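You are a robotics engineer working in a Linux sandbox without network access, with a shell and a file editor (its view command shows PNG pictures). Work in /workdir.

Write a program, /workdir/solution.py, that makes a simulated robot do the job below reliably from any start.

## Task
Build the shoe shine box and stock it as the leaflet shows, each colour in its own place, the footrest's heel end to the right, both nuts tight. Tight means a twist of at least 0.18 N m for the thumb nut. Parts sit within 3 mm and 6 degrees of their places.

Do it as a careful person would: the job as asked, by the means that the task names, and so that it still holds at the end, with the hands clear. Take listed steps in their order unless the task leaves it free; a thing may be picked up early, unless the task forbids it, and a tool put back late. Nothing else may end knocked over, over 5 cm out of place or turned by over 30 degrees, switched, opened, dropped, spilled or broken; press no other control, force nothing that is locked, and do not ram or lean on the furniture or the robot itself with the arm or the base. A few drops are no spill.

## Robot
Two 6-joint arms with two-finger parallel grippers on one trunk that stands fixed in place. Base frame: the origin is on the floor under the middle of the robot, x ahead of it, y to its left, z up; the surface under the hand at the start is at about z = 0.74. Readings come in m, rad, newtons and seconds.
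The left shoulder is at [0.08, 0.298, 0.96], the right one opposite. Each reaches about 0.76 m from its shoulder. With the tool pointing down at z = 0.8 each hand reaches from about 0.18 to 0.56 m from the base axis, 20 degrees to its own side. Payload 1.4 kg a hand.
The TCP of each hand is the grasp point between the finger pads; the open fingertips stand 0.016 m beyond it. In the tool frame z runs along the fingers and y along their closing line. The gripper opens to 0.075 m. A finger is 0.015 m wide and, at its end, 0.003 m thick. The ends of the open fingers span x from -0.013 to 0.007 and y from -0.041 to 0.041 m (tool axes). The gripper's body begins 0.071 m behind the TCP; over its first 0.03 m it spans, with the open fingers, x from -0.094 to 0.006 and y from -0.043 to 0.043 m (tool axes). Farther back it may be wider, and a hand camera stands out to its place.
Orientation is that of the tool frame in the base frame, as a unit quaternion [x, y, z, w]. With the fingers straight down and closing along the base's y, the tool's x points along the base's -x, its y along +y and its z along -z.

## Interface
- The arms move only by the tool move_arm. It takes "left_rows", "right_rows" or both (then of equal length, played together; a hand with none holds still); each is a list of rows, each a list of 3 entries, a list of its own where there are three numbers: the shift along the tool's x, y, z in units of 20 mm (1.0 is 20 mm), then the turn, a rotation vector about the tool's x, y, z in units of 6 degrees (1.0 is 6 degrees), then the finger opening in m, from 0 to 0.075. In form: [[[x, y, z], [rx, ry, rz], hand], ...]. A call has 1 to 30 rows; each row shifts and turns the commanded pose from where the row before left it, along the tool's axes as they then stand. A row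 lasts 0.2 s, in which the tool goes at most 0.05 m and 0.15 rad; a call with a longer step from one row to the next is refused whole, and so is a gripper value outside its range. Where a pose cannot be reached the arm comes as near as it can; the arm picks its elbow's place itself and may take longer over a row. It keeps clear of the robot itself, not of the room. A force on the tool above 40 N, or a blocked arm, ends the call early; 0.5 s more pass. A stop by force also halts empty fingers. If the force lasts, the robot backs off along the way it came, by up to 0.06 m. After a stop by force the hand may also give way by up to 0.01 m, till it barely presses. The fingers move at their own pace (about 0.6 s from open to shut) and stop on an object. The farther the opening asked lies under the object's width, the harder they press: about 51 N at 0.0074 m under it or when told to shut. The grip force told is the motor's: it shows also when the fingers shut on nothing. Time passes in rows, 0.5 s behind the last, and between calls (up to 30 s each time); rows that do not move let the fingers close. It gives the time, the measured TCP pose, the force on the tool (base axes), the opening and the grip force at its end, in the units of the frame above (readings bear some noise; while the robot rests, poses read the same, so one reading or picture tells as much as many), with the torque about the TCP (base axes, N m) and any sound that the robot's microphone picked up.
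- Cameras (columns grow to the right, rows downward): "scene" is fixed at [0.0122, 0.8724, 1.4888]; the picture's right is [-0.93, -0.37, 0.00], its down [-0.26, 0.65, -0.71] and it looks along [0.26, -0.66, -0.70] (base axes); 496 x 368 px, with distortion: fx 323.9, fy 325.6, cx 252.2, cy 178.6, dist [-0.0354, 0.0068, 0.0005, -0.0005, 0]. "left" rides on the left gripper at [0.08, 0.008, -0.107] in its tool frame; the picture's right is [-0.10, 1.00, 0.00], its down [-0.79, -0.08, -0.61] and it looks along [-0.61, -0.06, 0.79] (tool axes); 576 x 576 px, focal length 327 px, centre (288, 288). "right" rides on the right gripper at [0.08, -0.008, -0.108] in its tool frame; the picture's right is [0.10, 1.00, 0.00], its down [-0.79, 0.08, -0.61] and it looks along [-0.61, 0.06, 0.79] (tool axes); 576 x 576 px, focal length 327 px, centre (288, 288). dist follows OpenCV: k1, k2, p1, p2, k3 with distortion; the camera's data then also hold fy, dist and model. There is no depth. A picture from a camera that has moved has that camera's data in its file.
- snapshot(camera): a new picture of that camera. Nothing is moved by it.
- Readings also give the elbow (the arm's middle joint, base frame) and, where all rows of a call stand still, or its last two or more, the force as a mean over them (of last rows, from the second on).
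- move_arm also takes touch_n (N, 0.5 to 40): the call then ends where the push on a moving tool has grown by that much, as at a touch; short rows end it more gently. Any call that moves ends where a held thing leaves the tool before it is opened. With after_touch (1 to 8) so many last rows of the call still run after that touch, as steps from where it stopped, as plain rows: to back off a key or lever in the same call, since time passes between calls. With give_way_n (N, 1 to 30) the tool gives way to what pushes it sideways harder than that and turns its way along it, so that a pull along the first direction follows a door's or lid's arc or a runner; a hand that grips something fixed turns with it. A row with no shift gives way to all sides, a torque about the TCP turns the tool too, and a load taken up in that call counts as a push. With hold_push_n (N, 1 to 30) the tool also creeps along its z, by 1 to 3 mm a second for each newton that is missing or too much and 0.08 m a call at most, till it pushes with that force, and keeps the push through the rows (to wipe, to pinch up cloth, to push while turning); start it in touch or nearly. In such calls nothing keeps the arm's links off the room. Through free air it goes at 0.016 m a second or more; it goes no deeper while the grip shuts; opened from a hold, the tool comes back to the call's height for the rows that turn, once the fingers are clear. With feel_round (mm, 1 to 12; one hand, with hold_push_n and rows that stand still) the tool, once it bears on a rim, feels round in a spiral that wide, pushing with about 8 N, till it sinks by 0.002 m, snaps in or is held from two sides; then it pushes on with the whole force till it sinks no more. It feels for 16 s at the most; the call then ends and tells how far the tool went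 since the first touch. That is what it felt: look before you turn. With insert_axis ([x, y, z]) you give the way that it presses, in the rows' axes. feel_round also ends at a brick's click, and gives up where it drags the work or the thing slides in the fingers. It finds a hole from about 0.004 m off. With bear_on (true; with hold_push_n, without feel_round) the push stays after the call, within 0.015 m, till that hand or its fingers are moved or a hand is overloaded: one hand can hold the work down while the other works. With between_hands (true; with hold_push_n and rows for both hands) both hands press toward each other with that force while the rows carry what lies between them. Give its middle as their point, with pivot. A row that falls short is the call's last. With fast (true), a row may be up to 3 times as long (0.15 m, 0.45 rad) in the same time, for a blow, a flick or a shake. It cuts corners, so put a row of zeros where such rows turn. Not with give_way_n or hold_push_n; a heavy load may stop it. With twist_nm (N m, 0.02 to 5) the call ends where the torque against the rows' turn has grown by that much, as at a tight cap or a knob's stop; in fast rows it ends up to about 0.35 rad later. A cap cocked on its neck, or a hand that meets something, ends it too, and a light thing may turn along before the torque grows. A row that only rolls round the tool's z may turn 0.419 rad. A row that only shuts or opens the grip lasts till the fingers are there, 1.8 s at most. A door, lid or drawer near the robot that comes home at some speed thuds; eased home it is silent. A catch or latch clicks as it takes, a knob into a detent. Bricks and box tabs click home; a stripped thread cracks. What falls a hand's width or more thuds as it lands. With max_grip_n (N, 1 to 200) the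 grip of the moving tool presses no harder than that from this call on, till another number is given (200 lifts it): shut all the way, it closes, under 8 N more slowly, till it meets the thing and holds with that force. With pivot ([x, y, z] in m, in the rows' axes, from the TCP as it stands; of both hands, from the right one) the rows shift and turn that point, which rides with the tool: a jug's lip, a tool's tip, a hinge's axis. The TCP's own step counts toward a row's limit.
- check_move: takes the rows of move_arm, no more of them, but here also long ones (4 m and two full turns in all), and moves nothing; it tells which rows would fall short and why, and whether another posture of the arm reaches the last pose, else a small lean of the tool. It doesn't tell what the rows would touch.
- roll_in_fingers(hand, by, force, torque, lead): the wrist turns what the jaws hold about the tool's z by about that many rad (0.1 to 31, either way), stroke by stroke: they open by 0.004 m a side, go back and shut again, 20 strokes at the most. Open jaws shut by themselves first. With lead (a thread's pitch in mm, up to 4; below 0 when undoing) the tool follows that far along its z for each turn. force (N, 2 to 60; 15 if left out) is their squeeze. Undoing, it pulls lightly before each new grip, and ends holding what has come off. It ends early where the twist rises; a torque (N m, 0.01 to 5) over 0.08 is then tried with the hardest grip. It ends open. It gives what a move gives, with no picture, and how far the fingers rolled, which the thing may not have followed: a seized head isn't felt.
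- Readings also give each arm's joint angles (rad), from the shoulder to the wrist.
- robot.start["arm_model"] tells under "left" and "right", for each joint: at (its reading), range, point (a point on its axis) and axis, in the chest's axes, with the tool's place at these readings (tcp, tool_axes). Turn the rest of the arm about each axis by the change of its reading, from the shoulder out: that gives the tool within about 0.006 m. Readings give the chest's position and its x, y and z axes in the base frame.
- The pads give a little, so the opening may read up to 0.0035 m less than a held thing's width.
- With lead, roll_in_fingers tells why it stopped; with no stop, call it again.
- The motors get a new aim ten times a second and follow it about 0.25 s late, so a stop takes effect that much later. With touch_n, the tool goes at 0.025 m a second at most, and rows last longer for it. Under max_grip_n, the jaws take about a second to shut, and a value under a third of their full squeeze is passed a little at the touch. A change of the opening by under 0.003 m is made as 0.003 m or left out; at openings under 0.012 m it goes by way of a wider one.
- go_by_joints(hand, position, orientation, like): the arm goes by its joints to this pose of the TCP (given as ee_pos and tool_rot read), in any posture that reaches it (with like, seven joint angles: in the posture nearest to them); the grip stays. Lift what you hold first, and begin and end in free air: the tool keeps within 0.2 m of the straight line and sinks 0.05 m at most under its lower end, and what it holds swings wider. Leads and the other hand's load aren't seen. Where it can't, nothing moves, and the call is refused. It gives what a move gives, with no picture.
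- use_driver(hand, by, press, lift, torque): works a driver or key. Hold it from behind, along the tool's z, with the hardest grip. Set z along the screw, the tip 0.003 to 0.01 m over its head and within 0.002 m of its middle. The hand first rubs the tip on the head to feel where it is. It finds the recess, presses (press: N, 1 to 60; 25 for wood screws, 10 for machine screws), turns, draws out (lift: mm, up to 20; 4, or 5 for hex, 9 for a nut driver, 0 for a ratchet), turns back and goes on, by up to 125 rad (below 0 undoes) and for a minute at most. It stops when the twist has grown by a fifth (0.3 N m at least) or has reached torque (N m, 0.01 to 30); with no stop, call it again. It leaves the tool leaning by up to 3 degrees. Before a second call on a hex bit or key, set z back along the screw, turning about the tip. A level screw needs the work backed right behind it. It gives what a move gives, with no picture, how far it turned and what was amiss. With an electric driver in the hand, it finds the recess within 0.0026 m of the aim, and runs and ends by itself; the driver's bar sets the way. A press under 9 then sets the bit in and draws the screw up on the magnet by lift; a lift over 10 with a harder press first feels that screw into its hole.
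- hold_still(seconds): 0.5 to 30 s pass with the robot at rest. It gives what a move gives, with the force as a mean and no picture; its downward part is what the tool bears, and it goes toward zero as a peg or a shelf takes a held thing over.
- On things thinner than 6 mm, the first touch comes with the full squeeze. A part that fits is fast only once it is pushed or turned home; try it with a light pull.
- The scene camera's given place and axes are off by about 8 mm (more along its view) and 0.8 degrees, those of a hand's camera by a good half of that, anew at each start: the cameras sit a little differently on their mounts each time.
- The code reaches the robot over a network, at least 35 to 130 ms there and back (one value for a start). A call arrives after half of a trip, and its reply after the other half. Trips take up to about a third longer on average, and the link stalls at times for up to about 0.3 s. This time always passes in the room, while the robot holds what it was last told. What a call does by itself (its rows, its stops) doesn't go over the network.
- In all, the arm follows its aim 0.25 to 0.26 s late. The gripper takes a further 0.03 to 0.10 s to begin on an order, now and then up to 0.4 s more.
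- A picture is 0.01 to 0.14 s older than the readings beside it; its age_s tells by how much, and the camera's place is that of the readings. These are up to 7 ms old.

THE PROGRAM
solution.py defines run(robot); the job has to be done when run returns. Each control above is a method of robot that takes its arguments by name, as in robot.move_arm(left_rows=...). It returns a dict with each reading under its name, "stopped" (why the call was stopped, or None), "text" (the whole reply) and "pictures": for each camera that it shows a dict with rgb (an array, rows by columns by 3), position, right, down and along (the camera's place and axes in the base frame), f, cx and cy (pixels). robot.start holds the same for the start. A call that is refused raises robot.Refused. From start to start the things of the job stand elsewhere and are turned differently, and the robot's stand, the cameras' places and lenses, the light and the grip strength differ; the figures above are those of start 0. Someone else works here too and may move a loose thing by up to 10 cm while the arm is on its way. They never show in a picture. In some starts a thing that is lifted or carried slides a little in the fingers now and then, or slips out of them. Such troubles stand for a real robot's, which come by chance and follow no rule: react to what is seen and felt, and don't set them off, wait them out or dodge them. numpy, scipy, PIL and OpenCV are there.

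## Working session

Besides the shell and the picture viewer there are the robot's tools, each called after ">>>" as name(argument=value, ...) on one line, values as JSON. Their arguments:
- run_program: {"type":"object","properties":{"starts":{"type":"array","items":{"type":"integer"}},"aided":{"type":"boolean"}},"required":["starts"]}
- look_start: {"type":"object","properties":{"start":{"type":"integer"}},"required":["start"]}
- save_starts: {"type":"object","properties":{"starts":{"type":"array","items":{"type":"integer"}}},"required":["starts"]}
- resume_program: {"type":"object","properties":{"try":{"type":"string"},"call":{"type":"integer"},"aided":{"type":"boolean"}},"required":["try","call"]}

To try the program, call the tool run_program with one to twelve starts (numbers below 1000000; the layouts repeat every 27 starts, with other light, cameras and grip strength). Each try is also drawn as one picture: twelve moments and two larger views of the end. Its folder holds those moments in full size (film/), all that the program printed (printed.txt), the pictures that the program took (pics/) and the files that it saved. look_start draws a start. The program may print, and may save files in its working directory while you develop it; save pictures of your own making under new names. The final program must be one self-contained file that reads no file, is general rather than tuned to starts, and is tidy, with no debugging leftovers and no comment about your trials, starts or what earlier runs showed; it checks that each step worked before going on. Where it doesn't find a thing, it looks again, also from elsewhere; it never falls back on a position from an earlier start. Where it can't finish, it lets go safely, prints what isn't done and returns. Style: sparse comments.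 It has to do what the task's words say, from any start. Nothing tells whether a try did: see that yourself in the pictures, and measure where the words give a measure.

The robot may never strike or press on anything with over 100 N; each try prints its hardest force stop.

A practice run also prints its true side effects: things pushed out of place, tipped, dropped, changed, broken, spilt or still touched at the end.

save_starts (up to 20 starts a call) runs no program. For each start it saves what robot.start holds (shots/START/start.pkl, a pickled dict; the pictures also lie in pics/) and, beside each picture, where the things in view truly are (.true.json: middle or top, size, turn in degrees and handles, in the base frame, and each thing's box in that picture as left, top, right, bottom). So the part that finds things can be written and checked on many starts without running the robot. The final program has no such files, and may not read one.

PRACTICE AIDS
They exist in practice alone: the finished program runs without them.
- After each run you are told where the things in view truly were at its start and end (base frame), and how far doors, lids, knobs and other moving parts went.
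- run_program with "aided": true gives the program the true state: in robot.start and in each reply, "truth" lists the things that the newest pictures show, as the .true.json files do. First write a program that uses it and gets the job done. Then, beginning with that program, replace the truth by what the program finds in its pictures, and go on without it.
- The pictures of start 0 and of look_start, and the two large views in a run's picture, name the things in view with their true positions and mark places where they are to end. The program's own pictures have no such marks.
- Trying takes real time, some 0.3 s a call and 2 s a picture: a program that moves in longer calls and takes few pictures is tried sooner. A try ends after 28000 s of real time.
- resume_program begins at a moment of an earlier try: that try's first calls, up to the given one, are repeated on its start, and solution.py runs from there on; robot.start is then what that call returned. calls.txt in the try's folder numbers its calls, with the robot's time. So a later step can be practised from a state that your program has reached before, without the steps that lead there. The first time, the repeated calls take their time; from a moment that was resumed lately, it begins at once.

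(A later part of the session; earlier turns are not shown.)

```bash
cd /workdir && cat src/a_geom.py src/b_parts.py src/c_arm.py
```

```text
import itertools
import math
import re
from collections import namedtuple
from functools import cache, cached_property

import cv2
import numpy as np
from scipy.spatial import ConvexHull
from scipy.spatial.transform import Rotation

cv2.setNumThreads(1)

MM = 0.001
DEG = math.pi / 180
EX, EY, EZ = np.eye(3)


# ---------------------------------------------------------------- frames

def unit(v):
    v = np.asarray(v, float)
    return v / np.maximum(np.linalg.norm(v, axis=-1, keepdims=True), 1e-12)


def cross(a, b):
    a, b = np.asarray(a), np.asarray(b)
    return a[..., [1, 2, 0]] * b[..., [2, 0, 1]] - a[..., [2, 0, 1]] * b[..., [1, 2, 0]]


def turn(w):
    return cv2.Rodrigues(np.asarray(w, float))[0]


def turn_of(R):
    w = np.array([R[2, 1] - R[1, 2], R[0, 2] - R[2, 0], R[1, 0] - R[0, 1]]) / 2
    s, c = math.sqrt(w @ w), (R[0, 0] + R[1, 1] + R[2, 2] - 1) / 2
    if c < -0.9:
        return Rotation.from_matrix(R).as_rotvec()
    return w * (math.atan2(s, c) / s if s > 1e-9 else 1.0)


def frame(p=(0, 0, 0), R=None):
    T = np.eye(4)
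    T[:3, 3] = p
    if R is not None:
        T[:3, :3] = R
    return T


def flat(x, y, z, yaw=0.0):
    return frame((x, y, z), turn(EZ * yaw))


def inv(T):
    R = T[:3, :3].T
    return frame(-R @ T[:3, 3], R)


def apply(T, p):
    return np.asarray(p) @ T[:3, :3].T + T[:3, 3]


def carried(T, points):
    return points @ np.swapaxes(T[:, :3, :3], 1, 2) + T[:, None, :3, 3]


def raised(T, height):
    T = np.array(T)
    T[..., 2, 3] += height
    return T


def shifted(T, d):
    return frame(T[:3, 3] + d, T[:3, :3])


def nudged(T, d):
    """T shifted by d[:3] and turned about its own origin by d[3:], in the parent's axes."""
    return frame(T[:3, 3] + d[:3], turn(d[3:]) @ T[:3, :3])


def offset(A, B):
    """The nudge that takes B to A."""
    return np.concatenate([A[:3, 3] - B[:3, 3], turn_of(A[:3, :3] @ B[:3, :3].T)])


def yaw_of(T):
    return math.atan2(T[1, 0], T[0, 0])


def wrap(a, period=2 * math.pi):
    return (a + period / 2) % period - period / 2


def norm(v):
    return float(np.linalg.norm(v))


def skew(v):
    return np.array([[0, -v[2], v[1]], [v[2], 0, -v[0]], [-v[1], v[0], 0.0]])


def spread_out(points, most, apart):
    """A choice of the points that covers them evenly."""
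    chosen, far = [], np.linalg.norm(points - points.mean(0), axis=1) + 9
    while len(chosen) < most and far.max() > apart:
        chosen.append(points[far.argmax()])
        far = np.minimum(far, np.linalg.norm(points - chosen[-1], axis=1))
    return np.array(chosen)


# ---------------------------------------------------------------- shapes

class Shape:
    """Edge samples for tracking and convex solids for occlusion and clearance; built in mm."""

    def __init__(self, paint, step=3.0):
        self.paint, self.step = paint, step
        self.rows, self.hulls, self.paints = [], [], []

    def _add(self, p, t, n1=EZ, n2=EZ, radius=0.0, weight=1.0):
        row = np.empty((len(p), 14))
        row[:, :3], row[:, 3:6], row[:, 6:9], row[:, 9:12] = p * MM, t, n1, n2
        row[:, 12], row[:, 13] = radius * MM, weight
        self.rows.append(row)

    def line(self, a, b, n1=EZ, n2=EZ, radius=0.0, weight=1.0):
        a, b = np.array(a, float), np.array(b, float)
        n = max(1, int(round(norm(b - a) / self.step - 0.2)))
        self._add(a + np.outer((np.arange(n) + 0.5) / n, b - a), unit(b - a), n1, n2, radius, weight)

    def path(self, xy, z, weight=1.0):
        for a, b in zip(xy[:-1], xy[1:]):
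            self.line((*a, z), (*b, z), weight=weight)

    def rectangle(self, x0, x1, y0, y1, z, weight=1.0):
        self.path([(x0, y0), (x1, y0), (x1, y1), (x0, y1), (x0, y0)], z, weight)

    def ring(self, x, y, z, r, face=1, radius=0.0, weight=1.0):
        n = max(12, 4 * int(round(1.57 * r / self.step)))
        a = (np.arange(n) + 0.5) * 2 * math.pi / n
        out = np.c_[np.cos(a), np.sin(a), 0 * a]
        self._add(out * (r - radius) + (x, y, z - face * radius), cross(EZ, out), out, EZ * face, radius, weight)

    def solid(self, corners):
        self.hulls.append(np.array(corners, float) * MM)
        self.paints.append(self.paint)

    def block(self, x0, x1, y0, y1, z0, z1, radius=0.0, edges=True, weight=1.0):
        span = np.array([sorted((x0, x1)), sorted((y0, y1)), (z0, z1)], float)
        core = span + np.array([0.3, -0.3]) * radius
        self.solid([(x, y, z) for x in core[0] for y in core[1] for z in core[2]])
        span += np.array([1, -1]) * radius
        for k in range(3 if edges else 0):
            i, j = (k + 1) % 3, (k + 2) % 3
            for si in (0, 1):
                for sj in (0, 1):
                    a = np.zeros(3)
                    a[i], a[j], a[k] = span[i, si], span[j, sj], span[k, 0]
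                    b = a.copy()
                    b[k] = span[k, 1]
                    self.line(a, b, np.eye(3)[i] * (2 * si - 1), np.eye(3)[j] * (2 * sj - 1), radius, weight)

    def rod(self, x, y, z0, z1, r, radius=0.0, ends=(1.0, 1.0), weight=1.0):
        a = np.arange(12) * math.pi / 6
        core = r - 0.3 * radius
        self.solid([(x + core * math.cos(b), y + core * math.sin(b), z) for b in a
                    for z in (z0 + 0.3 * radius, z1 - 0.3 * radius)])
        for side in (1, -1) if weight else ():
            self.line((x, y, z0 + radius), (x, y, z1 - radius), np.zeros(3), EZ * side, r, weight)
        for z, face, w in ((z0, -1, ends[0]), (z1, 1, ends[1])):
            if w:
                self.ring(x, y, z, r, face, radius, w)

    def done(self):
        self.edges = np.vstack(self.rows) if self.rows else np.zeros((0, 14))
        faces = []
        for h in self.hulls:
            eq = ConvexHull(h).equations
            faces.append(eq[np.sort(np.unique(eq.round(6) + 0.0, axis=0, return_index=True)[1])])
        self.planes = np.vstack(faces)
        self.starts = np.cumsum([0] + [len(f) for f in faces[:-1]])
        corners = np.vstack(self.hulls)
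        self.lo, self.hi = corners.min(0), corners.max(0)
        self.middle, self.reach = (self.lo + self.hi) / 2, norm(self.hi - self.lo) / 2
        return self

    @cached_property
    def skin(self):
        """Points over the whole surface, for checking clearances."""
        points = []
        for h in self.hulls:
            lo, hi = h.min(0), h.max(0)
            grid = np.array(list(itertools.product(*(np.linspace(a, b, 2 + int((b - a) / 0.013)) for a, b in zip(lo, hi)))))
            points += [h, grid[np.abs(self.distance(grid) + 0.002) < 0.0021]]
        return spread_out(np.vstack(points), 400, 0.005)

    @cached_property
    def probes(self):
        """Points inside the painted solids, and points just beside the shape."""
        inside = []
        for h in (h for h, paint in zip(self.hulls, self.paints) if paint):
            half, middle = np.ptp(h, axis=0) / 2, (h.max(0) + h.min(0)) / 2
            core = middle + (h - middle) * np.maximum(1 - (0.003 + 0.04 * half) / half, 0)
            inside += [core] + [a + (b - a) * k for a, b in zip(core, core[::-1]) for k in (0.25, 0.5)]
        inside = spread_out(np.vstack(inside), 28, 0.005)
        beside = np.vstack([inside + 0.012 * k * axis for axis in (EX, EY) for k in (1, -1)])
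        return inside, spread_out(beside[self.distance(beside) > 0.004], 20, 0.005)

    @cached_property
    def halo(self):
        """Points just outside the shape, on all sides."""
        points = np.vstack([self.probes[0] + 0.012 * axis for axis in np.vstack([np.eye(3), -np.eye(3)])])
        return spread_out(points[self.distance(points) > 0.005], 24, 0.005)

    def outline(self, eye):
        """Edge points, tangents and weights as seen from eye, all in the shape's own frame."""
        e = self.edges
        p, t, n1, n2, r, w = e[:, :3], e[:, 3:6], e[:, 6:9], e[:, 9:12], e[:, 12], e[:, 13].copy()
        if not r.any():
            return p, t, w
        v = eye - p
        v = v - t * (v * t).sum(1)[:, None]
        d = np.maximum(np.linalg.norm(v, axis=1), 1e-6)
        v = v / d[:, None]
        side, mean = cross(t, v), n1 + n2
        is_rod = ~n1.any(1)
        sign = np.where(is_rod, n2[:, 2], np.sign((side * mean).sum(1)))
        s = np.minimum(r / d, 1.0)[:, None]
        out = side * sign[:, None] * np.sqrt(1 - s * s) + v * s
        f1, f2 = (n1 * v).sum(1) > s[:, 0], (n2 * v).sum(1) > s[:, 0]
        crease = f1 & f2 & ~is_rod & (r > 0)
        out[crease] = unit(mean[crease])
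        w[crease] *= np.clip(0.7 * MM / r[crease], 0, 1)
        w[~f1 & ~f2 & ~is_rod & (r > 0)] = 0
        return p + out * r[:, None], t, w

    def entry(self, eye, points, shrink=0.25 * MM):
        """How far along the ray to each point each solid is first met; infinite where it is missed."""
        gap = (self.planes[:, :3] @ eye + self.planes[:, 3] + shrink).astype(np.float32)[:, None]
        rate = (self.planes[:, :3] @ (points - eye).T).astype(np.float32)
        rate[np.abs(rate) < 1e-9] = 1e-9
        at = -gap / rate
        enter = np.maximum(np.maximum.reduceat(np.where(rate < 0, at, 0), self.starts), 0)
        leave = np.minimum.reduceat(np.where(rate > 0, at, 9), self.starts)
        return np.where(enter < leave, enter, np.inf)

    def hides(self, eye, points, shrink=0.25 * MM):
        """Which of the points lie behind this shape, all in its own frame."""
        ray, to = points - eye, self.middle - eye
        k = np.clip(ray @ to / (ray * ray).sum(1), 0, 1)
        hidden = np.linalg.norm(ray * k[:, None] - to, axis=1) < self.reach - shrink
        if hidden.any():
            hidden[hidden] = self.entry(eye, points[hidden], shrink).min(0) < 1
        return hidden

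    def distance(self, points):
        """A lower bound of each point's distance from the shape; below zero inside."""
        d = self.planes[:, :3] @ points.T + self.planes[:, 3:]
        return np.maximum.reduceat(d, self.starts).min(0)


# ---------------------------------------------------------------- the kit

TABLE, TRAY = 0.74, 0.744


def make_box():
    s = Shape('walnut', 4.0)
    for limits in ((-140, 140, -97, -28, 0, 40), (-140, 140, 88, 97, 0, 40), (-140, 140, -97, 97, 0, 9)):
        s.block(*limits, edges=False)
    for k, y in ((1, 97), (-1, -97)):
        s.line((-140, y, 40), (140, y, 40))
        s.line((-140, y, 0), (140, y, 0), weight=0.2)
        s.block(k * 131.1, k * 140, -97, 97, 0, 40, edges=False)
        s.block(k * 140, k * 166, -30.8, 30.8, 0, 40, edges=False)
        s.path([(k * x, y) for x, y in ((140, -97), (140, -30.8), (166, -30.8), (166, 30.8), (140, 30.8), (140, 97))], 40)
        s.rectangle(k * 146.9, k * 159.55, -20.35, 20.35, 40)
        s.path([(k * x, y) for x, y in (
            (0, -28), (41.6, -28), (41.6, -32), (47.4, -32), (47.4, -28), (131.1, -28), (131.1, 27.1), (135.1, 27.1),
            (135.1, 32.9), (131.1, 32.9), (131.1, 88), (47.4, 88), (47.4, 92), (41.6, 92), (41.6, 88), (0, 88))], 40)
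        s.path([(0, -28), (k * 131.1, -28), (k * 131.1, 88), (0, 88)], 9, 0.2)
        for x, y in ((140, 97), (140, -97), (166, 30.8), (166, -30.8)):
            s.line((k * x, y, 0), (k * x, y, 40), weight=0.7)
        for x, y in ((41.6, -28), (47.4, -28), (41.6, 88), (47.4, 88), (131.1, 27.1), (131.1, 32.9)):
            s.line((k * x, y, 9), (k * x, y, 40), weight=0.5)
        for x, r in ((25, 20.85), (75.1, 20.85), (119.15, 6.6)):
            s.ring(k * x, -63.1, 40, r)
    quarters = ([(x, y) for x in (30, 85, 115, 138) for y in (25, 70, 95)] + [(160, 15)],
                [(x, y) for x in (30, 90, 140) for y in (115, 135)] + [(x, y) for x in (165, 185) for y in (60, 100)] + [(190, 15)])
    s.probes = [np.array([(i * x, j * y, 22) for x, y in q for i in (1, -1) for j in (1, -1)]) * MM for q in quarters]
    return s.done()


def make_tray(half, holders):
    s = Shape('tray', 8.0)
    s.block(-173, 173, -half, half, 0, 3.7, edges=False)
    for k in (1, -1):
        s.block(-173, 173, k * half, k * (half - 3), 0, 11.7, edges=False)
        s.block(k * 173, k * 170, -half, half, 0, 11.7, edges=False)
        s.line((-161, k * half, 11.8), (161, k * half, 11.8))
        s.line((k * 173, 12 - half, 11.8), (k * 173, half - 12, 11.8))
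    s.paint = None
    for x, y, length, width, height in holders:
        s.block(x - length / 2, x + length / 2, y - width / 2, y + width / 2, 4, 4 + height, edges=False)
    return s.done()


PARTS_HOLDERS = ([(x, 99, 24, 23, 12) for x in (-100, 100)] + [(x, 55, 24, 24, 12) for x in (-115, -35, 35, 115)]
                 + [(x, 5, 54, 26, 16) for x in (30, 115)] + [(x, -75.5, 10, 70, 10) for x in (-110, 110)])
STOCK_HOLDERS = [(-139, y, 32, 32, 24) for y in (-50, 50)]


def make_leaflet():
    s = Shape(None, 12.0)
    up = np.array([math.sin(33 * DEG), 0, math.cos(33 * DEG)])
    corners = [EY * y + up * h for y, h in ((-210, 2), (210, 2), (210, 309), (-210, 309))]
    s.solid(corners + [(190, y, 0) for y in (-210, 210)])
    for a, b in zip(corners, corners[1:] + corners[:1]):
        s.line(a - EX, b - EX)
    for y in range(-202, 203, 101):
        s.line(EY * y + up * 8 - EX, EY * y + up * 276 - EX, weight=0.5)
    for h in (95, 186):
        s.line(EY * -202 + up * h - EX, EY * 202 + up * h - EX, weight=0.5)
    return s.done()


def make_divider(half, notches, notched_top):
    s = Shape('beech')
    t, height, mid = 2.5, 30.5, 15.2
    xs = [-half] + [x + k * 3 for x in notches for k in (-1, 1)] + [half]
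    cut, whole = (height, 0) if notched_top else (0, height)
    s.block(-half, half, -t, t, *sorted((mid, whole)), edges=False)
    for a, b in zip(xs[::2], xs[1::2]):
        s.block(a, b, -t, t, 0, height, edges=False)
        for y in (-t, t):
            s.line((a, y, cut), (b, y, cut), weight=0.6)
    for y in (-t, t):
        s.line((-half, y, whole), (half, y, whole), weight=0.6)
        for x in xs:
            s.line((x, y, cut), (x, y, whole if abs(x) == half else mid), weight=1.5)
        for x in notches:
            s.line((x - 3, y, mid), (x + 3, y, mid))
    for x, z in [(x, cut) for x in xs] + [(half, whole), (-half, whole)]:
        s.line((x, -t, z), (x, t, z), weight=2)
    return s.done()


def make_upright():
    s = Shape('beech')
    s.block(-8, 8, -25, 25, 29.3, 111.3, 1.3)
    s.block(-6, 6, -20, 20, 0, 30)
    s.paint = None
    s.rod(0, 0, 111, 137, 2.9, ends=(0, 0.7), weight=0.7)
    return s.done()


def make_footrest():
    s = Shape('walnut', 4.0)
    s.block(-168, 168, -25, 25, 0, 12)
    s.step = 2.0
    for x in (-153.3, 153.3):
        s.ring(x, 0, 12, 4)
    s.paint, s.step = 'black', 4.0
    arc = np.linspace(-90, 90, 11) * DEG
    heel = [(60.5, -21)] + [(105 + 20.3 * math.cos(a), 21 * math.sin(a)) for a in arc] + [(60.5, 21)]
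    half = [(19.9, 13), (17.7, 17.9), (13, 20.2), (-70.3, 24), (-120, 13), (-123.9, 10.7), (-125.3, 6.5)]
    for pad, z in ((heel, 25.7), (half + [(x, -y) for x, y in half[::-1]], 19.8)):
        s.path(pad + pad[:1], z)
        s.path(pad + pad[:1], 12, 0.5)
        s.solid([(x, y, h) for x, y in pad for h in (12, z)])
    return s.done()


def make_nut():
    s = Shape('brass', 2.0)
    s.rod(0, 0, 0, 12, 12.5, ends=(0.3, 1), weight=0.5)
    s.ring(0, 0, 12, 3.2)
    s.ring(0, 0, 0, 3.2, -1)
    return s.done()


def make_jar():
    s = Shape(None)
    s.rod(0, 0, 0, 31, 19.8, 0.5, ends=(0.6, 0))
    s.paint = 'own'
    s.rod(0, 0, 31.1, 46, 19.9, 1.2, ends=(0.3, 1))
    return s.done()


def make_dauber():
    s = Shape(None, 2.5)
    s.rod(0, 0, 0, 24, 6, ends=(1, 0))
    s.paint = 'own'
    s.rod(0, 0, 24, 56, 6, ends=(0, 0))
    s.rod(0, 0, 56, 64, 12.1, 0.7, ends=(1, 0))
    s.paint = 'tuft'
    s.rod(0, 0, 64, 78, 11.2, 2, ends=(0, 0.2), weight=0.3)
    return s.done()


def make_brush():
    s = Shape('own')
    s.block(-39, 39, -24, 24, 26, 48, 3.5)
    s.paint = None
    s.block(-35, 35, -20, 20, 0, 27, weight=0.15)
    return s.done()


def make_carton():
    s = Shape('own')
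    s.block(-39, 39, -24, 24, 0, 64)
    return s.done()


def make_flask():
    s = Shape('white')
    s.block(-39, 39, -24, 24, 0, 63.5, 4)
    s.paint = 'teal'
    s.rod(0, 0, 63.5, 83, 14.2, 1.5, ends=(0.7, 1))
    return s.done()


# ---------------------------------------------------------------- the robot's body

# Sections of a finger: z, x of its back edge, y of its inner face and of its outer face.
FINGER = ((15.4, -4.9, -0.5, 2.7), (6, -14.1, 0.05, 4.55), (-6, -24.9, 0.7, 6.4), (-20, -37.5, 1.5, 10.9),
          (-35, -50.4, 2.3, 17.3), (-48, -70.4, 3.0, 22.7), (-57, -93, 3.5, 24.5), (-67, -93, 3.7, 24.5))
FINGER_FRONT, PAD = 5.8, 8 * MM


def finger_rings(gap, side):
    return [np.array([(x, side * (gap * 500 + y), z) for x, y in
                      ((FINGER_FRONT, inner), (FINGER_FRONT, outer), (back, outer), (back, inner))])
            for z, back, inner, outer in FINGER]


@cache
def make_hand(gap_mm):
    s = Shape(None)
    for side in (1, -1):
        rings = finger_rings(gap_mm * MM, side)
        for i, j in ((0, 2), (2, 4), (4, 5), (5, 7)):
            s.solid(np.vstack(rings[i:j + 1]))
        for a, b in zip(rings[:4], rings[1:5]):
            s.line(a[1], b[1])
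            s.line(a[3], b[3])
        s.line(rings[0][0], rings[0][1], weight=2)
    s.block(-94, 6, -43, 43, -95, -64, edges=False)
    s.rod(-44, 0, -215, -95, 32, ends=(0, 0), weight=0)
    return s.done()


@cache
def hand_balls(gap_mm):
    """Balls (x, y, z, radius) that cover a hand with its camera; the fingers' come first."""
    balls, sections = [], np.array(FINGER[::-1])
    for z in (13.8, 10, 5.5, 0, -6, -13, -21, -31, -43, -57):
        back, inner, outer = (np.interp(z, sections[:, 0], sections[:, k]) for k in (1, 2, 3))
        r = (outer - inner) / 2
        for x in np.linspace(back + r, FINGER_FRONT - r, 1 + math.ceil((FINGER_FRONT - back - 2 * r) / (2 + 1.5 * r))):
            balls += [(x, side * (gap_mm / 2 + inner + r), z, r) for side in (1, -1)]
    balls += [(x, y, -80, 16) for x in (-81, -62, -44, -26, -7) for y in (-29, -10, 10, 29)]
    balls += [(-44, 0, z, r) for z, r in ((-115, 34), (-145, 36), (-175, 44))]
    balls += [(x, 0, -115, 12) for x in (0, 20, 40, 60)] + [(86, y, -116, 19) for y in (-7, 7)]
    return np.array(balls) * MM


@cache
def make_stalk():
    s = Shape(None)
    s.block(-20, 80, -12, 12, -122, -108, edges=False)
    s.block(73, 99, -21, 21, -130, -102, edges=False)
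    return s.done()


@cache
def make_link(length_mm, radius_mm):
    s = Shape(None)
    s.rod(0, 0, -radius_mm, length_mm + radius_mm, radius_mm, ends=(0, 0), weight=0)
    return s.done()


@cache
def make_trunk():
    s = Shape(None)
    s.block(-100, 182, -375, 375, 800, 895, edges=False)
    for y in (-300, 300):
        s.rod(60, y, 880, 1000, 62, ends=(0, 0), weight=0)
    return s.done()


# ---------------------------------------------------------------- arm geometry

UPPER, FORE, WRIST, NOSE, CRANK = 0.264, (0.245, 0.06), 0.074, 0.1663, 0.044
LIMIT = np.array([[-1.7, -1.536, -1.536, -1.536, -1.536, -2.059], [1.7, 2.059, 1.483, 1.536, 1.536, 2.059]])
FLANGE = np.array([[0, 0, 1], [0, 1, 0], [-1, 0, 0.0]])
DOWN = np.diag([-1.0, 1.0, -1.0])


def about(axis, angles):
    i, j = (axis + 1) % 3, (axis + 2) % 3
    R = np.zeros(np.shape(angles) + (3, 3))
    R[..., axis, axis] = 1
    R[..., i, i] = R[..., j, j] = np.cos(angles)
    R[..., j, i] = np.sin(angles)
    R[..., i, j] = -R[..., j, i]
    return R


def chain(q):
    """Tool poses, joint points and joint axes for joint angles (..., 6), from the foot of the arm."""
    R1 = about(2, q[..., 0])
    R2, R3, R4 = (R1 @ about(1, q[..., 1:k].sum(-1)) for k in (2, 3, 4))
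    R5 = R4 @ about(2, q[..., 4])
    R6 = R5 @ about(0, q[..., 5])
    shoulder = 0.02 * R1[..., 0]
    elbow = shoulder + UPPER * R2[..., 2]
    wrist = elbow + FORE[0] * R3[..., 0] + FORE[1] * R3[..., 2]
    knuckle = wrist + WRIST * R4[..., 0]
    T = np.zeros(q.shape[:-1] + (4, 4))
    T[..., :3, :3], T[..., :3, 3], T[..., 3, 3] = R6 @ FLANGE, knuckle + NOSE * R6[..., 0] - CRANK * R6[..., 2], 1
    points = np.stack([0 * shoulder, shoulder, elbow, wrist, knuckle, knuckle], -2)
    axes = np.stack([R1[..., 2], R1[..., 1], R1[..., 1], R1[..., 1], R4[..., 2], R5[..., 0]], -2)
    return T, points, axes


def solve_chain(T):
    """Joint angles for tool poses (..., 4, 4), and the room left to the nearest limit (below zero: none)."""
    R, a = T[..., :3, :3], T[..., :3, 2]
    k = T[..., :3, 3] - NOSE * a - CRANK * R[..., 0]
    q1 = np.arctan2(k[..., 1], k[..., 0])
    c, s = np.cos(q1), np.sin(q1)
    q5 = np.arcsin(np.clip(c * a[..., 1] - s * a[..., 0], -1, 1))
    dip = wrap(np.arctan2(-a[..., 2], c * a[..., 0] + s * a[..., 1]) - 1) + 1
    x, z = np.hypot(k[..., 0], k[..., 1]) - 0.02 - WRIST * np.cos(dip), k[..., 2] + WRIST * np.sin(dip)
    fore = math.hypot(*FORE)
    bend = (x * x + z * z - UPPER ** 2 - fore ** 2) / (2 * UPPER * fore)
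    angle = np.arccos(np.clip(bend, -1, 1))
    q2 = np.arctan2(x, z) - np.arctan2(fore * np.sin(angle), UPPER + fore * np.cos(angle))
    q3 = angle - math.atan2(*FORE)
    rest = np.swapaxes(about(2, q1) @ about(1, dip) @ about(2, q5), -1, -2) @ R
    q = np.stack([q1, q2, q3, dip - q2 - q3, q5, np.arctan2(rest[..., 2, 1], rest[..., 1, 1])], -1)
    room = np.minimum(q - LIMIT[0], LIMIT[1] - q).min(-1)
    return q, np.minimum(room, np.where(bend < 1, angle - 0.2, 0.8 - bend))


def gravity(T, points, axes):
    """Rough torques that the arm's own weight puts on its joints."""
    hand = T[..., :3, 3] - 0.1 * T[..., :3, 2] - CRANK * T[..., :3, 0]
    mid = (points[..., 1:3, :] + points[..., 2:4, :]) / 2
    torque = np.zeros(points.shape[:-1])
    for at, mass, last in ((mid[..., 0, :], 1.3, 2), (mid[..., 1, :], 1.0, 3), (points[..., 4, :], 0.7, 4), (hand, 0.8, 6)):
        lever = at[..., None, :] - points[..., :last, :]
        torque[..., :last] += 9.81 * mass * cross(axes[..., :last, :], lever)[..., 2] * -1
    return torque


def moved_to(point, origin):
    """Turns a nudge about origin into the same nudge about point."""
    M = np.eye(6)
    M[:3, 3:] = -skew(point - origin)
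    return M


class Linkage:
    """One arm's readings, and the errors that lie between them and where the hand truly is."""

    OFFSET, JITTER, SLACK, SAG, FOOT, MOUNT = (slice(a, b) for a, b in zip((0, 6, 12, 18, 24, 30), range(6, 37, 6)))
    USUAL = MM * np.array([0] * 12 + [-2.8, -0.8, -0.2, -0.5, -1.2, -1.3] + [0, 0.6, 0, 6, 14, 0]
                          + [0, 0, 0, 2, -14, 0] + [0] * 6)
    SPREAD = MM * np.array([30] * 6 + [0.8, 0.7, 0.7, 0.9, 1.1, 1.3] + [1.5, 1, 1, 1, 1, 1] + [0, 1, 1.5, 5, 8, 0]
                           + [7, 7, 7, 7, 7, 0] + [5, 5, 5, 11, 11, 11])

    def __init__(self, name, start):
        self.name, self.side = name, 1 if name == 'left' else -1
        self.foot = frame(np.round(start['chest position'], 3) + (0.06, 0.3 * self.side, 0))
        self.errors, self.slack, self.q = self.USUAL.copy(), np.zeros(6), None
        self.read(start)
        self.mount = inv(self.foot @ chain(self.q)[0]) @ camera_of(start['pictures'][name])

    def read(self, reply):
        a, k = np.array(reply[self.name + '_joint angles']), self.side
        q = np.array([-k * a[0], a[1], a[3] - math.pi / 2, a[4], k * (a[5] - math.pi / 2), -k * a[6]])
        self.passed(self.sharpened(q, np.zeros(3), reply[self.name + '_ee_pos'], 0.7))
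        self.gap, self.force = reply[self.name + '_finger_gap'], np.array(reply[self.name + '_force'])
        self.squeeze = reply[self.name + '_finger_force']

    def passed(self, q):
        if self.q is not None:
            self.slack = np.clip(self.slack + (q - self.q) / np.maximum(-self.errors[self.SLACK], 1.5 * MM), -1, 1)
        self.q = q

    def sharpened(self, q, point, position, trust):
        """Joint angles made finer by the position read for a point of the hand."""
        T, points, axes = chain(q)
        at = apply(T, point)
        J = cross(axes, at - points).T
        return q + J.T @ np.linalg.solve(J @ J.T + (0.15 / trust) ** 2 * np.eye(3), position - self.foot[:3, 3] - at)

    def bent(self, q, slack):
        e = self.errors
        return e[self.OFFSET] + e[self.JITTER] + e[self.SLACK] * slack + e[self.SAG] * gravity(*chain(q))

    @property
    def stand(self):
        return nudged(self.foot, self.errors[self.FOOT])

    @property
    def lens(self):
        return nudged(self.mount, self.errors[self.MOUNT])

    @property
    def pose(self):
        return self.stand @ chain(self.q + self.bent(self.q, self.slack))[0]

    def nudge(self, d):
        self.errors += d

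    def sway(self, point, size, camera=False):
        """How a thing riding on the hand at this point moves with the unknowns."""
        stand = self.stand
        T, points, axes = chain(self.q + self.bent(self.q, self.slack))
        torque = gravity(T, points, axes)
        T, axes = stand @ T, axes @ stand[:3, :3].T
        J = np.vstack([cross(axes, point - apply(stand, points)).T, axes.T])
        mount = moved_to(point, apply(T, self.lens[:3, 3])) @ np.kron(np.eye(2), T[:3, :3])
        A = np.zeros((6, size))
        A[:, self.span] = np.hstack([J, J, J * self.slack, J * torque, moved_to(point, stand[:3, 3]), mount * camera])
        return A


def camera_of(picture):
    U, _, Vt = np.linalg.svd(np.c_[picture['right'], picture['down'], picture['along']])
    return frame(picture['position'], U @ Vt)
```

```bash
cd /workdir && cat src/d_vision.py src/e_motion.py
```

```text
# ---------------------------------------------------------------- pictures

LINEAR = ((np.arange(256) / 255) ** 2.2).astype(np.float32)
BINS, ROWS = 8, 400

# Colours as logarithms, relative to the table's: brightness, red over blue, and green over both.
PAINTS = {'table': (-0.1, 0.04, 0.02), 'tray': (-1.1, -0.44, 0.03), 'walnut': (-1.8, 1.06, -0.1), 'beech': (-1.05, 1.08, 0.12),
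          'brass': (-1.2, 2.03, 0.6), 'black': (-2.5, -0.14, -0.04), 'chestnut': (-1.8, 1.31, -0.12), 'mocha': (-1.6, 0.75, -0.11),
          'oxblood': (-1.55, 1.56, -0.92), 'cream': (0.2, 0.2, 0.07), 'white': (-0.25, -0.21, -0.05), 'teal': (-1.35, -1.56, 0.55),
          'green': (-1.9, -0.49, 0.9), 'blue': (-1.9, -1.62, -0.22), 'bristle': (-1.2, 0.45, 0.09)}
TONES = np.array([[1 / 3, 1, -0.5], [1 / 3, 0, 1], [1 / 3, -1, -0.5]], np.float32)
TONE_LOW, TONE_STEP, TONE_COUNT = np.array([-4.2, -2.6, -1.5]), np.array([0.3, 0.05, 0.025]), (20, 112, 120)


def bell(x, width):
    return np.exp(-0.5 * (x / width) ** 2) / width


@cache
def paint_density(paint):
    """How often a paint shows in each cell of colour, given shade and gloss."""
    cells = TONE_LOW + (np.indices(TONE_COUNT).reshape(3, -1).T + 0.5) * TONE_STEP
    bright, *hue = PAINTS[paint]
    full, way = norm(hue), unit(hue)
    along, across = cells[:, 1:] @ way, cells[:, 1:] @ (-way[1], way[0])
    faded = sum(w * bell(along - k * full, 0.07 + 0.11 * full) for k, w in ((0.35, 0.08), (0.7, 0.22), (1.1, 0.7)))
    return (bell(cells[:, 0] - bright, 0.85) * bell(across, 0.035 + 0.035 * full) * faded).astype(np.float32)


@cache
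def paint_table(paint):
    """For each cell of colour, the chance that it is this paint rather than the background."""
    rivals = sum(paint_density(p) * (0.5 if p in ('table', 'tray') else 0.06) for p in PAINTS if p != paint)
    return paint_density(paint) / (paint_density(paint) + rivals + 0.2)


def table_colour(views):
    pixels = np.vstack([v.light[4::8, 4::8].reshape(-1, 3) for v in views])
    pale = pixels[pixels.min(1) > 0.5 * pixels.max(1)]
    return np.median(pale[pale.sum(1) > np.median(pale.sum(1))], axis=0)


class View:
    """A hand camera's picture, with where it was taken from and what of the robot stood in it."""

    def __init__(self, arm, picture, far_arm):
        self.arm, self.rgb = arm, np.asarray(picture['rgb'])[:ROWS]
        self.f, self.centre = picture['f'], np.array([picture['cx'], picture['cy']]) - 0.5
        self.size = np.array(self.rgb.shape[1::-1])
        self.light = cv2.GaussianBlur(LINEAR[self.rgb], (0, 0), 0.7)
        self.q, self.slack, self.gap = arm.q, arm.slack, arm.gap
        self.far_arm, self.fitted = far_arm, False
        self.refresh()

    def refresh(self):
        self.tool = self.arm.pose
        self.pose = self.tool @ self.arm.lens

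    def robot(self, hand=True):
        return [(make_hand(round(self.gap / MM)), self.tool, -1.2 * MM)] * hand + self.far_arm + [(make_trunk(), np.eye(4), 0)]

    @property
    def eye(self):
        return self.pose[:3, 3]

    def project(self, points):
        x = (points - self.eye) @ self.pose[:3, :3]
        z = x[..., 2:]
        return np.where(z > 0.03, x[..., :2] / np.maximum(z, 0.03) * self.f + self.centre, -999.0)

    def rays(self, uv):
        return np.concatenate([(uv - self.centre) / self.f, np.ones_like(uv[..., :1])], -1) @ self.pose[:3, :3].T

    def within(self, uv, margin=3):
        return ((uv > margin) & (uv < self.size - 1 - margin)).all(-1)

    def sees(self, points, bodies, margin=3):
        """Which points are in the picture and behind neither the robot nor the (shape, pose, shrink) bodies."""
        ok = self.within(self.project(points), margin)
        for shape, pose, shrink in bodies:
            if ok.any():
                back = inv(pose)
                ok[ok] = ~shape.hides(apply(back, self.eye), apply(back, points[ok]), shrink)
        return ok

    def flow(self, points, origin):
        """Pixel motion (n, 2, 6) of the points for a nudge about origin."""
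        R = self.pose[:3, :3]
        x = (points - self.eye) @ R
        D = (R.T[None, :2] - (x[:, :2] / x[:, 2:])[:, :, None] * R.T[2]) * (self.f / x[:, 2])[:, None, None]
        return np.concatenate([D, cross((points - origin)[:, None], D)], 2)

    def normals(self, points, tangents):
        step = self.project(points + tangents * 1e-4) - self.project(points)
        return unit(step[..., ::-1] * (1, -1))

    @cached_property
    def edge_distance(self):
        """For each direction of edge, every pixel's distance to the nearest such edge, in quarter pixels."""
        image = cv2.GaussianBlur(self.light, (0, 0), 0.7) ** 0.45 * 255
        gx, gy = cv2.Sobel(image, cv2.CV_32F, 1, 0), cv2.Sobel(image, cv2.CV_32F, 0, 1)
        best = (gx * gx + gy * gy).argmax(2)[..., None]
        gx, gy = (np.take_along_axis(g, best, 2)[..., 0] for g in (gx, gy))
        edge = cv2.Canny(gx.astype(np.int16), gy.astype(np.int16), 14, 28, L2gradient=True) > 0
        way = np.arctan2(gy, gx) * (BINS / math.pi)
        maps = [cv2.distanceTransform((~(edge & (np.abs(wrap(way - k, BINS)) < 0.95))).astype(np.uint8), cv2.DIST_L2, 3)
                for k in range(BINS)]
        return np.minimum(np.array(maps) * 4, 255).astype(np.uint8)

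    def closeness(self, uv, normals, spread):
        """From 0 to 1, how near each pixel is to an edge that runs across its normal."""
        way = np.rint(np.arctan2(normals[..., 1], normals[..., 0]) * (BINS / math.pi)).astype(int) % BINS
        u, v = (np.clip(uv[..., k] + 0.5, 0, self.size[k] - 1).astype(int) for k in (0, 1))
        return np.exp(-0.5 * (np.arange(256) / 4 / spread) ** 2).astype(np.float32)[self.edge_distance[way, v, u]]

    def edges_near(self, uv, normals, reach):
        """The offset along each normal of the likeliest edge within reach, and how clear it is."""
        s = np.arange(-reach - 1, reach + 1.01, 0.5)
        along = normals[:, ::-1] * (1, -1)
        grid = (uv[:, None, None] + normals[:, None, None] * s[:, None, None]
                + along[:, None, None] * np.array([[-1.0], [0], [1]])).reshape(len(uv), -1, 2).astype(np.float32)
        line = cv2.remap(self.light, grid, None, cv2.INTER_CUBIC, borderMode=cv2.BORDER_REPLICATE)
        line = line.reshape(len(uv), len(s), 3, 3).mean(2)
        slope = np.linalg.norm(line[:, 2:] - line[:, :-2], axis=2)
        clear = (slope * 116 / (np.maximum(line[:, 1:-1].mean(2), 0) + 0.004) ** 0.55)[:, 1:-1]
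        before, here, after, s = slope[:, :-2], slope[:, 1:-1], slope[:, 2:], s[2:-2]
        merit = np.where((here >= before) & (here > after), np.sqrt(clear) * np.exp(-0.5 * (s / (0.6 * reach)) ** 2), 0)
        at = np.arange(len(uv)), merit.argmax(1)
        bend = np.minimum(before[at] - 2 * here[at] + after[at], -1e-9)
        shift = s[at[1]] + np.clip(0.25 * (before[at] - after[at]) / bend, -0.3, 0.3)
        return shift, np.where((merit[at] > 0) & (clear[at] > 3), np.minimum(clear[at] / 12, 1), 0)

    @cached_property
    def cells(self):
        cell = ((np.log(self.light / self.arm.white + 0.015) @ TONES - TONE_LOW) / TONE_STEP).astype(np.int32)
        return np.ravel_multi_index(cell.transpose(2, 0, 1), TONE_COUNT, mode='clip').astype(np.int32)

    def likeness(self, *paints):
        return np.max([paint_table(p) for p in paints], axis=0)[self.cells]

    @cached_property
    def open_air(self):
        """Where the picture shows the table top and what stands on it."""
        rays = self.rays(np.indices(self.size // 4).T * 4 + 1.5).reshape(-1, 3)
        ends = self.eye + rays * ((TABLE - self.eye[2]) / np.minimum(rays[:, 2:], -0.15))
        free = self.sees(ends, self.robot(), 0) & (rays[:, 2] < -0.15)
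        free = cv2.erode(free.reshape(self.size[::-1] // 4).astype(np.float32), np.ones((3, 3)))
        return cv2.resize(free, tuple(self.size.tolist()))

    def evidence(self, thing, known):
        """Per pixel, the logarithm of its likeness to the thing's paints times a weight, and that weight."""
        weight, like = self.open_air.copy(), self.likeness(*thing.paints)
        for other in (t for t in known if t.paints):
            mask = np.zeros(weight.shape, np.uint8)
            for hull in other.shape.hulls:
                x = (apply(other.pose, hull) - self.eye) @ self.pose[:3, :3]
                if x[:, 2].min() > 0.02:
                    corners = cv2.convexHull(np.rint(x[:, :2] / x[:, 2:] * self.f + self.centre).astype(np.int32))
                    cv2.fillConvexPoly(mask, corners, 1)
                    cv2.polylines(mask, [corners], True, 1, 3)
            inside = mask > 0
            own = np.max([paint_table(p) for p in other.paints], axis=0)[self.cells[inside]]
            weight[inside] *= 1 - np.minimum(1, 2.5 * own)
        return np.dstack([np.log(0.2 + cv2.GaussianBlur(like, (0, 0), 1.2)) * weight, weight])

    def on_plane(self, image, corner, cell, size):
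        """The image as it falls on a grid in the xy plane of the corner's frame."""
        K = np.array([[self.f, 0, self.centre[0]], [0, self.f, self.centre[1]], [0, 0, 1]])
        H = K @ self.pose[:3, :3].T @ np.c_[corner[:3, :2] * cell, corner[:3, 3] - self.eye]
        return cv2.warpPerspective(image, H, size, flags=cv2.INTER_LINEAR | cv2.WARP_INVERSE_MAP)

    def patches(self, shape, pose, bodies):
        """For each paint of a shape, the pixels that should show it."""
        uv = self.project(apply(pose, np.vstack(shape.hulls)))
        lo, hi = np.clip([uv.min(0), uv.max(0)], 4, self.size - 5).astype(int)
        step = int(math.sqrt(np.prod(hi - lo) / 500)) + 1
        uv = np.mgrid[lo[0]:hi[0]:step, lo[1]:hi[1]:step].reshape(2, -1).T
        if not len(uv):
            return []
        back, rays = inv(pose), self.rays(uv.astype(float))
        depths = shape.entry(apply(back, self.eye), apply(back, self.eye + rays), 0.7 * MM)
        hit = np.isfinite(depths.min(0))
        hit[hit] = self.sees(self.eye + rays[hit] * depths.min(0)[hit, None], bodies)
        paints = np.array([p or '' for p in shape.paints])[depths.argmin(0)]
        return [(p, tuple(uv[hit & (paints == p)].T[::-1])) for p in set(paints[hit]) if p]


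class Outline:
    """The edges of a shape that a view should show, for finding the nudge that lays them on the picture."""

    def __init__(self, view, shape, pose, others, margin=3):
        self.view, self.origin = view, pose[:3, 3]
        p, t, w = shape.outline(apply(inv(pose), view.eye))
        p, t = apply(pose, p), t @ pose[:3, :3].T
        ok = w > 0
        ok[ok] = view.sees(p[ok], [(shape, pose, 0.25 * MM)] + others, margin)
        self.points, self.tangents, self.weights = p[ok], t[ok], w[ok]
        self.count = float(self.weights.sum())
        if self.count:
            self.uv, self.flow = view.project(self.points), view.flow(self.points, self.origin)
            self.normals = view.normals(self.points, self.tangents)

    def metric(self):
        return np.einsum('nij,nik->jk', self.flow, self.flow) / len(self.flow)

    def score(self, nudges, spread, most=140):
        k = slice(None, None, len(self.uv) // most + 1)
        uv = self.uv[k] + (nudges @ self.flow[k].reshape(-1, 6).T).reshape(len(nudges), -1, 2)
        near = np.where(self.view.within(uv, 1), self.view.closeness(uv, self.normals[k], spread), 0.3)
        return near @ self.weights[k] / self.weights[k].sum()

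    def equations(self, reach):
        """Normal equations for a further nudge, and the weight of the edges that were met closely."""
        shift, clear = self.view.edges_near(self.uv, self.normals, reach)
        J = np.einsum('ni,nij->nj', self.normals, self.flow)
        w = self.weights * clear / (1 + (shift / (0.25 * reach)) ** 2)
        met = float(self.weights @ (np.minimum(2 * clear, 1) * np.exp(-0.5 * (shift / 0.7) ** 2)))
        w *= min(1, 0.1 + 12 / max(w.sum(), 1)) / 0.35 ** 2
        return J.T @ (J * w[:, None]), J.T @ (w * shift), met


class Match:
    """The nudge, within the covariance S, that best lays a shape on its edges in some views."""

    def __init__(self, views, shape, pose, S, others):
        self.views, self.shape, self.start, self.S, self.others = views, shape, pose, S, others
        self.quality = self.count = self.surprise = 0.0
        self.nudge = np.zeros(6)
        best = None
        for guess in self._guesses():
            trial = self._settle(guess)
            if trial and (best is None or trial[0] > best[0]):
                best = trial
        if best:
            _, self.quality, self.count, self.surprise, self.nudge, self.H, self.g = best
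        self.pose = nudged(pose, self.nudge)

    def _outlines(self, d, margin=3):
        pose = nudged(self.start, d)
        found = (Outline(v, self.shape, pose, self.others(v), margin) for v in self.views)
        return [o for o in found if o.count > 3]

    def _guesses(self):
        outlines = self._outlines(np.zeros(6))
        if not outlines:
            return []
        counts = np.array([o.count for o in outlines])
        counts /= counts.sum()
        metric = sum(o.metric() * c for o, c in zip(outlines, counts))
        values, vectors = np.linalg.eigh(self.S)
        root = vectors * np.sqrt(np.maximum(values, 0))
        gains, axes = np.linalg.eigh(root.T @ metric @ root)
        root, gains = root @ axes, np.sqrt(np.maximum(gains, 1e-9))
        if gains[-1] < 0.6:
            return [np.zeros(6)]
        rng = np.random.default_rng(0)
        radius = gains[-1]
        u = rng.normal(size=(int(np.clip(250 * radius, 300, 2500)), 6)) * np.minimum(1.4, 0.4 + 2.5 * gains / radius)
        while True:
            radius *= 0.45
            d = u @ root.T
            merit = sum(o.score(d, max(0.9, 0.55 * radius)) * c for o, c in zip(outlines, counts)) - 0.003 * (u * u).sum(1)
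            u = u[np.argsort(-merit)]
            kept = []
            for row in u[:400]:
                if len(kept) < 24 and (not kept or (((row - kept) * gains) ** 2).sum(1).min() > max(0.7, 0.5 * radius) ** 2):
                    kept.append(row)
            if radius < 0.6:
                break
            u = np.repeat(kept, 40, 0)
            u += rng.normal(size=u.shape) * np.minimum(0.6, 0.7 * radius / gains) * (np.arange(len(u)) % 40 > 0)[:, None]
        chosen = kept[:1]
        for row in kept:
            if len(chosen) < 3 and (((row - chosen) * gains) ** 2).sum(1).min() > 2.0 ** 2:
                chosen.append(row)
        return np.array(chosen) @ root.T

    def _settle(self, d):
        for reach in (3.5, 2.5, 2, 2):
            outlines = self._outlines(d)
            if not outlines:
                return None
            H, g, met = (sum(x) for x in zip(*(o.equations(reach) for o in outlines)))
            g = g + H @ d
            u = np.linalg.solve(np.eye(6) + H @ self.S, g)
            d = self.S @ u
        count, surprise = sum(o.count for o in outlines), float(u @ d)
        return met / (count + 5) - 0.003 * surprise, met / count, count, surprise, d, H, g


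class Thing:
    """A rigid thing; its pose is kept relative to what carries it: the room, the box or a hand."""

    folds = 1

    def __init__(self, name, shape, colour=None):
        self.name, self.shape, self.colour = name, shape, colour
        self.parent = self.local = None

    @property
    def pose(self):
        return self.parent.pose @ self.local if self.parent else self.local

    def paint_of(self, paint):
        return {'own': self.colour, 'tuft': 'bristle' if self.colour == 'beech' else 'black'}.get(paint, paint)

    @property
    def paints(self):
        return {self.paint_of(p) for p in self.shape.paints if p}

    def nudge(self, d):
        if self.local is not None:
            self.local = nudged(self.local, d)

    def sway(self, point, size):
        A = self.parent.sway(point, size) if self.parent else np.zeros((6, size))
        R = self.parent.pose[:3, :3] if self.parent else np.eye(3)
        A[:, self.span] = moved_to(point, self.pose[:3, 3]) @ np.kron(np.eye(2), R)
        return A


class Belief:
    """A Kalman filter over the arms' errors and the poses of all things."""

    FLOOR = np.diag([0.1 * MM] * 3 + [0.0006] * 3) ** 2

    def __init__(self, arms, things):
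        self.members, spreads = arms + things, []
        for m in self.members:
            own = list(m.SPREAD) if m in arms else [0.0] * 6
            m.span = slice(len(spreads), len(spreads) + len(own))
            spreads += own
        self.P = np.diag(spreads) ** 2

    def reset(self, span, covariance):
        self.P[span], self.P[:, span] = 0, 0
        self.P[span, span] = covariance

    def widen(self, span, covariance):
        self.P[span, span] += covariance

    def shake(self, arm):
        """Forget the small error that goes with one posture only."""
        arm.errors[arm.JITTER] = 0
        start = arm.span.start + arm.JITTER.start
        self.reset(slice(start, start + 6), np.diag(arm.SPREAD[arm.JITTER]) ** 2)

    def relative(self, view, thing):
        point, size = thing.pose[:3, 3], len(self.P)
        A = thing.sway(point, size) - view.arm.sway(point, size, True)
        return A, A @ self.P @ A.T + self.FLOOR

    def absorb(self, A, match):
        PA = self.P @ A.T
        M = np.linalg.inv(np.eye(6) + match.H @ match.S)
        d = PA @ M @ match.g
        self.P -= PA @ M @ match.H @ PA.T
        self.P = (self.P + self.P.T) / 2
        for m in self.members:
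            m.nudge(d[m.span])


# ---------------------------------------------------------------- moving an arm

OPEN = 0.075


def tool_down(x, y, z, yaw=0.0, pitch=0.0):
    return frame((x, y, z), turn(EZ * yaw * DEG) @ turn(-EY * pitch * DEG) @ DOWN)


def between(corners, step=0.03):
    """Joint angles along straight lines through the corners."""
    path = [corners[0][None]]
    for a, b in zip(corners[:-1], corners[1:]):
        n = int(np.abs(b - a).max() / step) + 1
        path.append(a + np.outer(np.arange(1, n + 1) / n, b - a))
    return np.vstack(path)


def paced(path, pace):
    """The path cut into rows that start and end gently."""
    T = chain(path)[0]
    steps = np.maximum(np.linalg.norm(np.diff(T[:, :3, 3], axis=0), axis=1),
                       np.linalg.norm(np.diff(T[:, :3, :3], axis=0), axis=(1, 2)) / 4.5)
    way = np.r_[0, np.cumsum(steps + 1e-9)]
    for n in itertools.count(1):
        k = np.arange(n)
        speeds = np.minimum(1, np.minimum(0.4 * (k + 1), 0.3 * (n - k)))
        if speeds.sum() * pace >= way[-1]:
            at = np.r_[0, np.cumsum(speeds)] / speeds.sum() * way[-1]
            return np.column_stack([np.interp(at, way, joint) for joint in path.T])


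class Arm(Linkage):
    """Follows paths of true joint angles, aiming ahead of each joint by what its friction takes."""

    DRAG = MM * np.array([4.5, 13, 10, 7, 7.5, 7])
    STIFFNESS = np.array([80, 80, 80, 10, 10, 10])

    def __init__(self, name, world):
        super().__init__(name, world.robot.start)
        self.world, self.aim, self.opening, self.white = world, self.q, OPEN, None
        self.lag = np.outer((-1, 0, 1), self.DRAG)
        self.hand, self.held = Thing('hand', make_hand(75)), None
        self.hand.parent, self.hand.local = self, np.eye(4)

    @property
    def angles(self):
        return self.q + self.bent(self.q, self.slack)

    def solve(self, T):
        return solve_chain(inv(self.stand) @ T)

    def tool_at(self, angles):
        return self.stand @ chain(angles)[0]

    def bodies(self, angles=None):
        T, points, axes = chain(self.angles if angles is None else angles)
        T, points, across = self.stand @ T, apply(self.stand, points), self.stand[:3, :3] @ axes[1]
        found = [(make_hand(round(self.gap / MM)), T), (make_stalk(), T)]
        for a, b in zip(points[1:4], points[2:5]):
            z = unit(b - a)
            found.append((make_link(round(norm(b - a) / MM), 42), frame(a, np.c_[cross(across, z), across, z])))
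        return found

    def anchor(self):
        """Make the commanded pose the one that is read, which also ends any push."""
        T = self.foot @ chain(np.clip(self.q, LIMIT[0] + 0.01, LIMIT[1] - 0.01))[0]
        self.aim = solve_chain(inv(self.foot) @ T)[0]
        self.world.call('go_by_joints', hand=self.name, position=T[:3, 3].tolist(),
                        orientation=Rotation.from_matrix(T[:3, :3]).as_quat().tolist())

    def send(self, aims, **options):
        """Play one row for each aim; tells why the arm was stopped, if it was."""
        poses = chain(np.vstack([self.aim, aims]))[0]
        steps = [inv(a) @ b for a, b in zip(poses[:-1], poses[1:])]
        rows = []
        for D in steps:
            shift, w = D[:3, 3], turn_of(D[:3, :3])
            n = int(max(norm(shift) / 0.049, norm(w) / 0.148)) + 1
            rows += [[(turn(-w * k / n) @ shift / n / 0.02).tolist(), (w / n / (6 * DEG)).tolist(), self.opening] for k in range(n)]
        for i in range(0, len(rows), 30):
            stopped = self.world.call('move_arm', **{self.name + '_rows': rows[i:i + 30]}, **options)['stopped']
            if stopped:
                self.anchor()
                return stopped
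        self.aim = np.array(aims[-1])

    def glide(self, path, pace=0.034, learn=True, **options):
        path = paced(between(np.vstack([self.angles, path])), pace)
        ways, way, last = [], np.zeros(6, int), path[0]
        for angles in path[1:]:
            moved = np.abs(angles - last) > 0.4 * MM
            way, last = np.where(moved, np.sign(angles - last), way).astype(int), np.where(moved, angles, last)
            ways.append(way)
        ways = np.array(ways)
        reads = path[1:] - self.bent(path[1:], np.where(ways, ways, self.slack))
        aims = reads + self.lag[ways + 1, np.arange(6)]
        stopped = self.send(np.vstack([aims, aims[-1], aims[-1], reads[-1] + self.lag[1]]), **options)
        if not stopped:
            run = (way * (path[-1] - path)).max(0)
            self.slack = np.where(run > 0.012, way, self.slack)
            if learn:
                self.lag[way + 1, np.arange(6)] += 0.2 * np.abs(way) * np.clip(reads[-1] - self.q, -0.008, 0.008)
                self.lag[1] = (self.lag[0] + self.lag[2]) / 2
        return stopped

    def line(self, *poses):
        """Joint angles along straight lines of the tool from where it is through these poses."""
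        way = [self.pose]
        for T in poses:
            start, d = way[-1], offset(T, way[-1])
            n = int(max(norm(d[:3]) / 0.005, norm(d[3:]) / 0.03)) + 1
            way += [nudged(start, d * k / n) for k in range(1, n + 1)]
        return np.clip(self.solve(np.array(way[1:]))[0], *LIMIT)

    def grip(self, opening, **options):
        self.opening = float(np.clip(opening, 0, OPEN))
        self.send([self.aim], **options)
```

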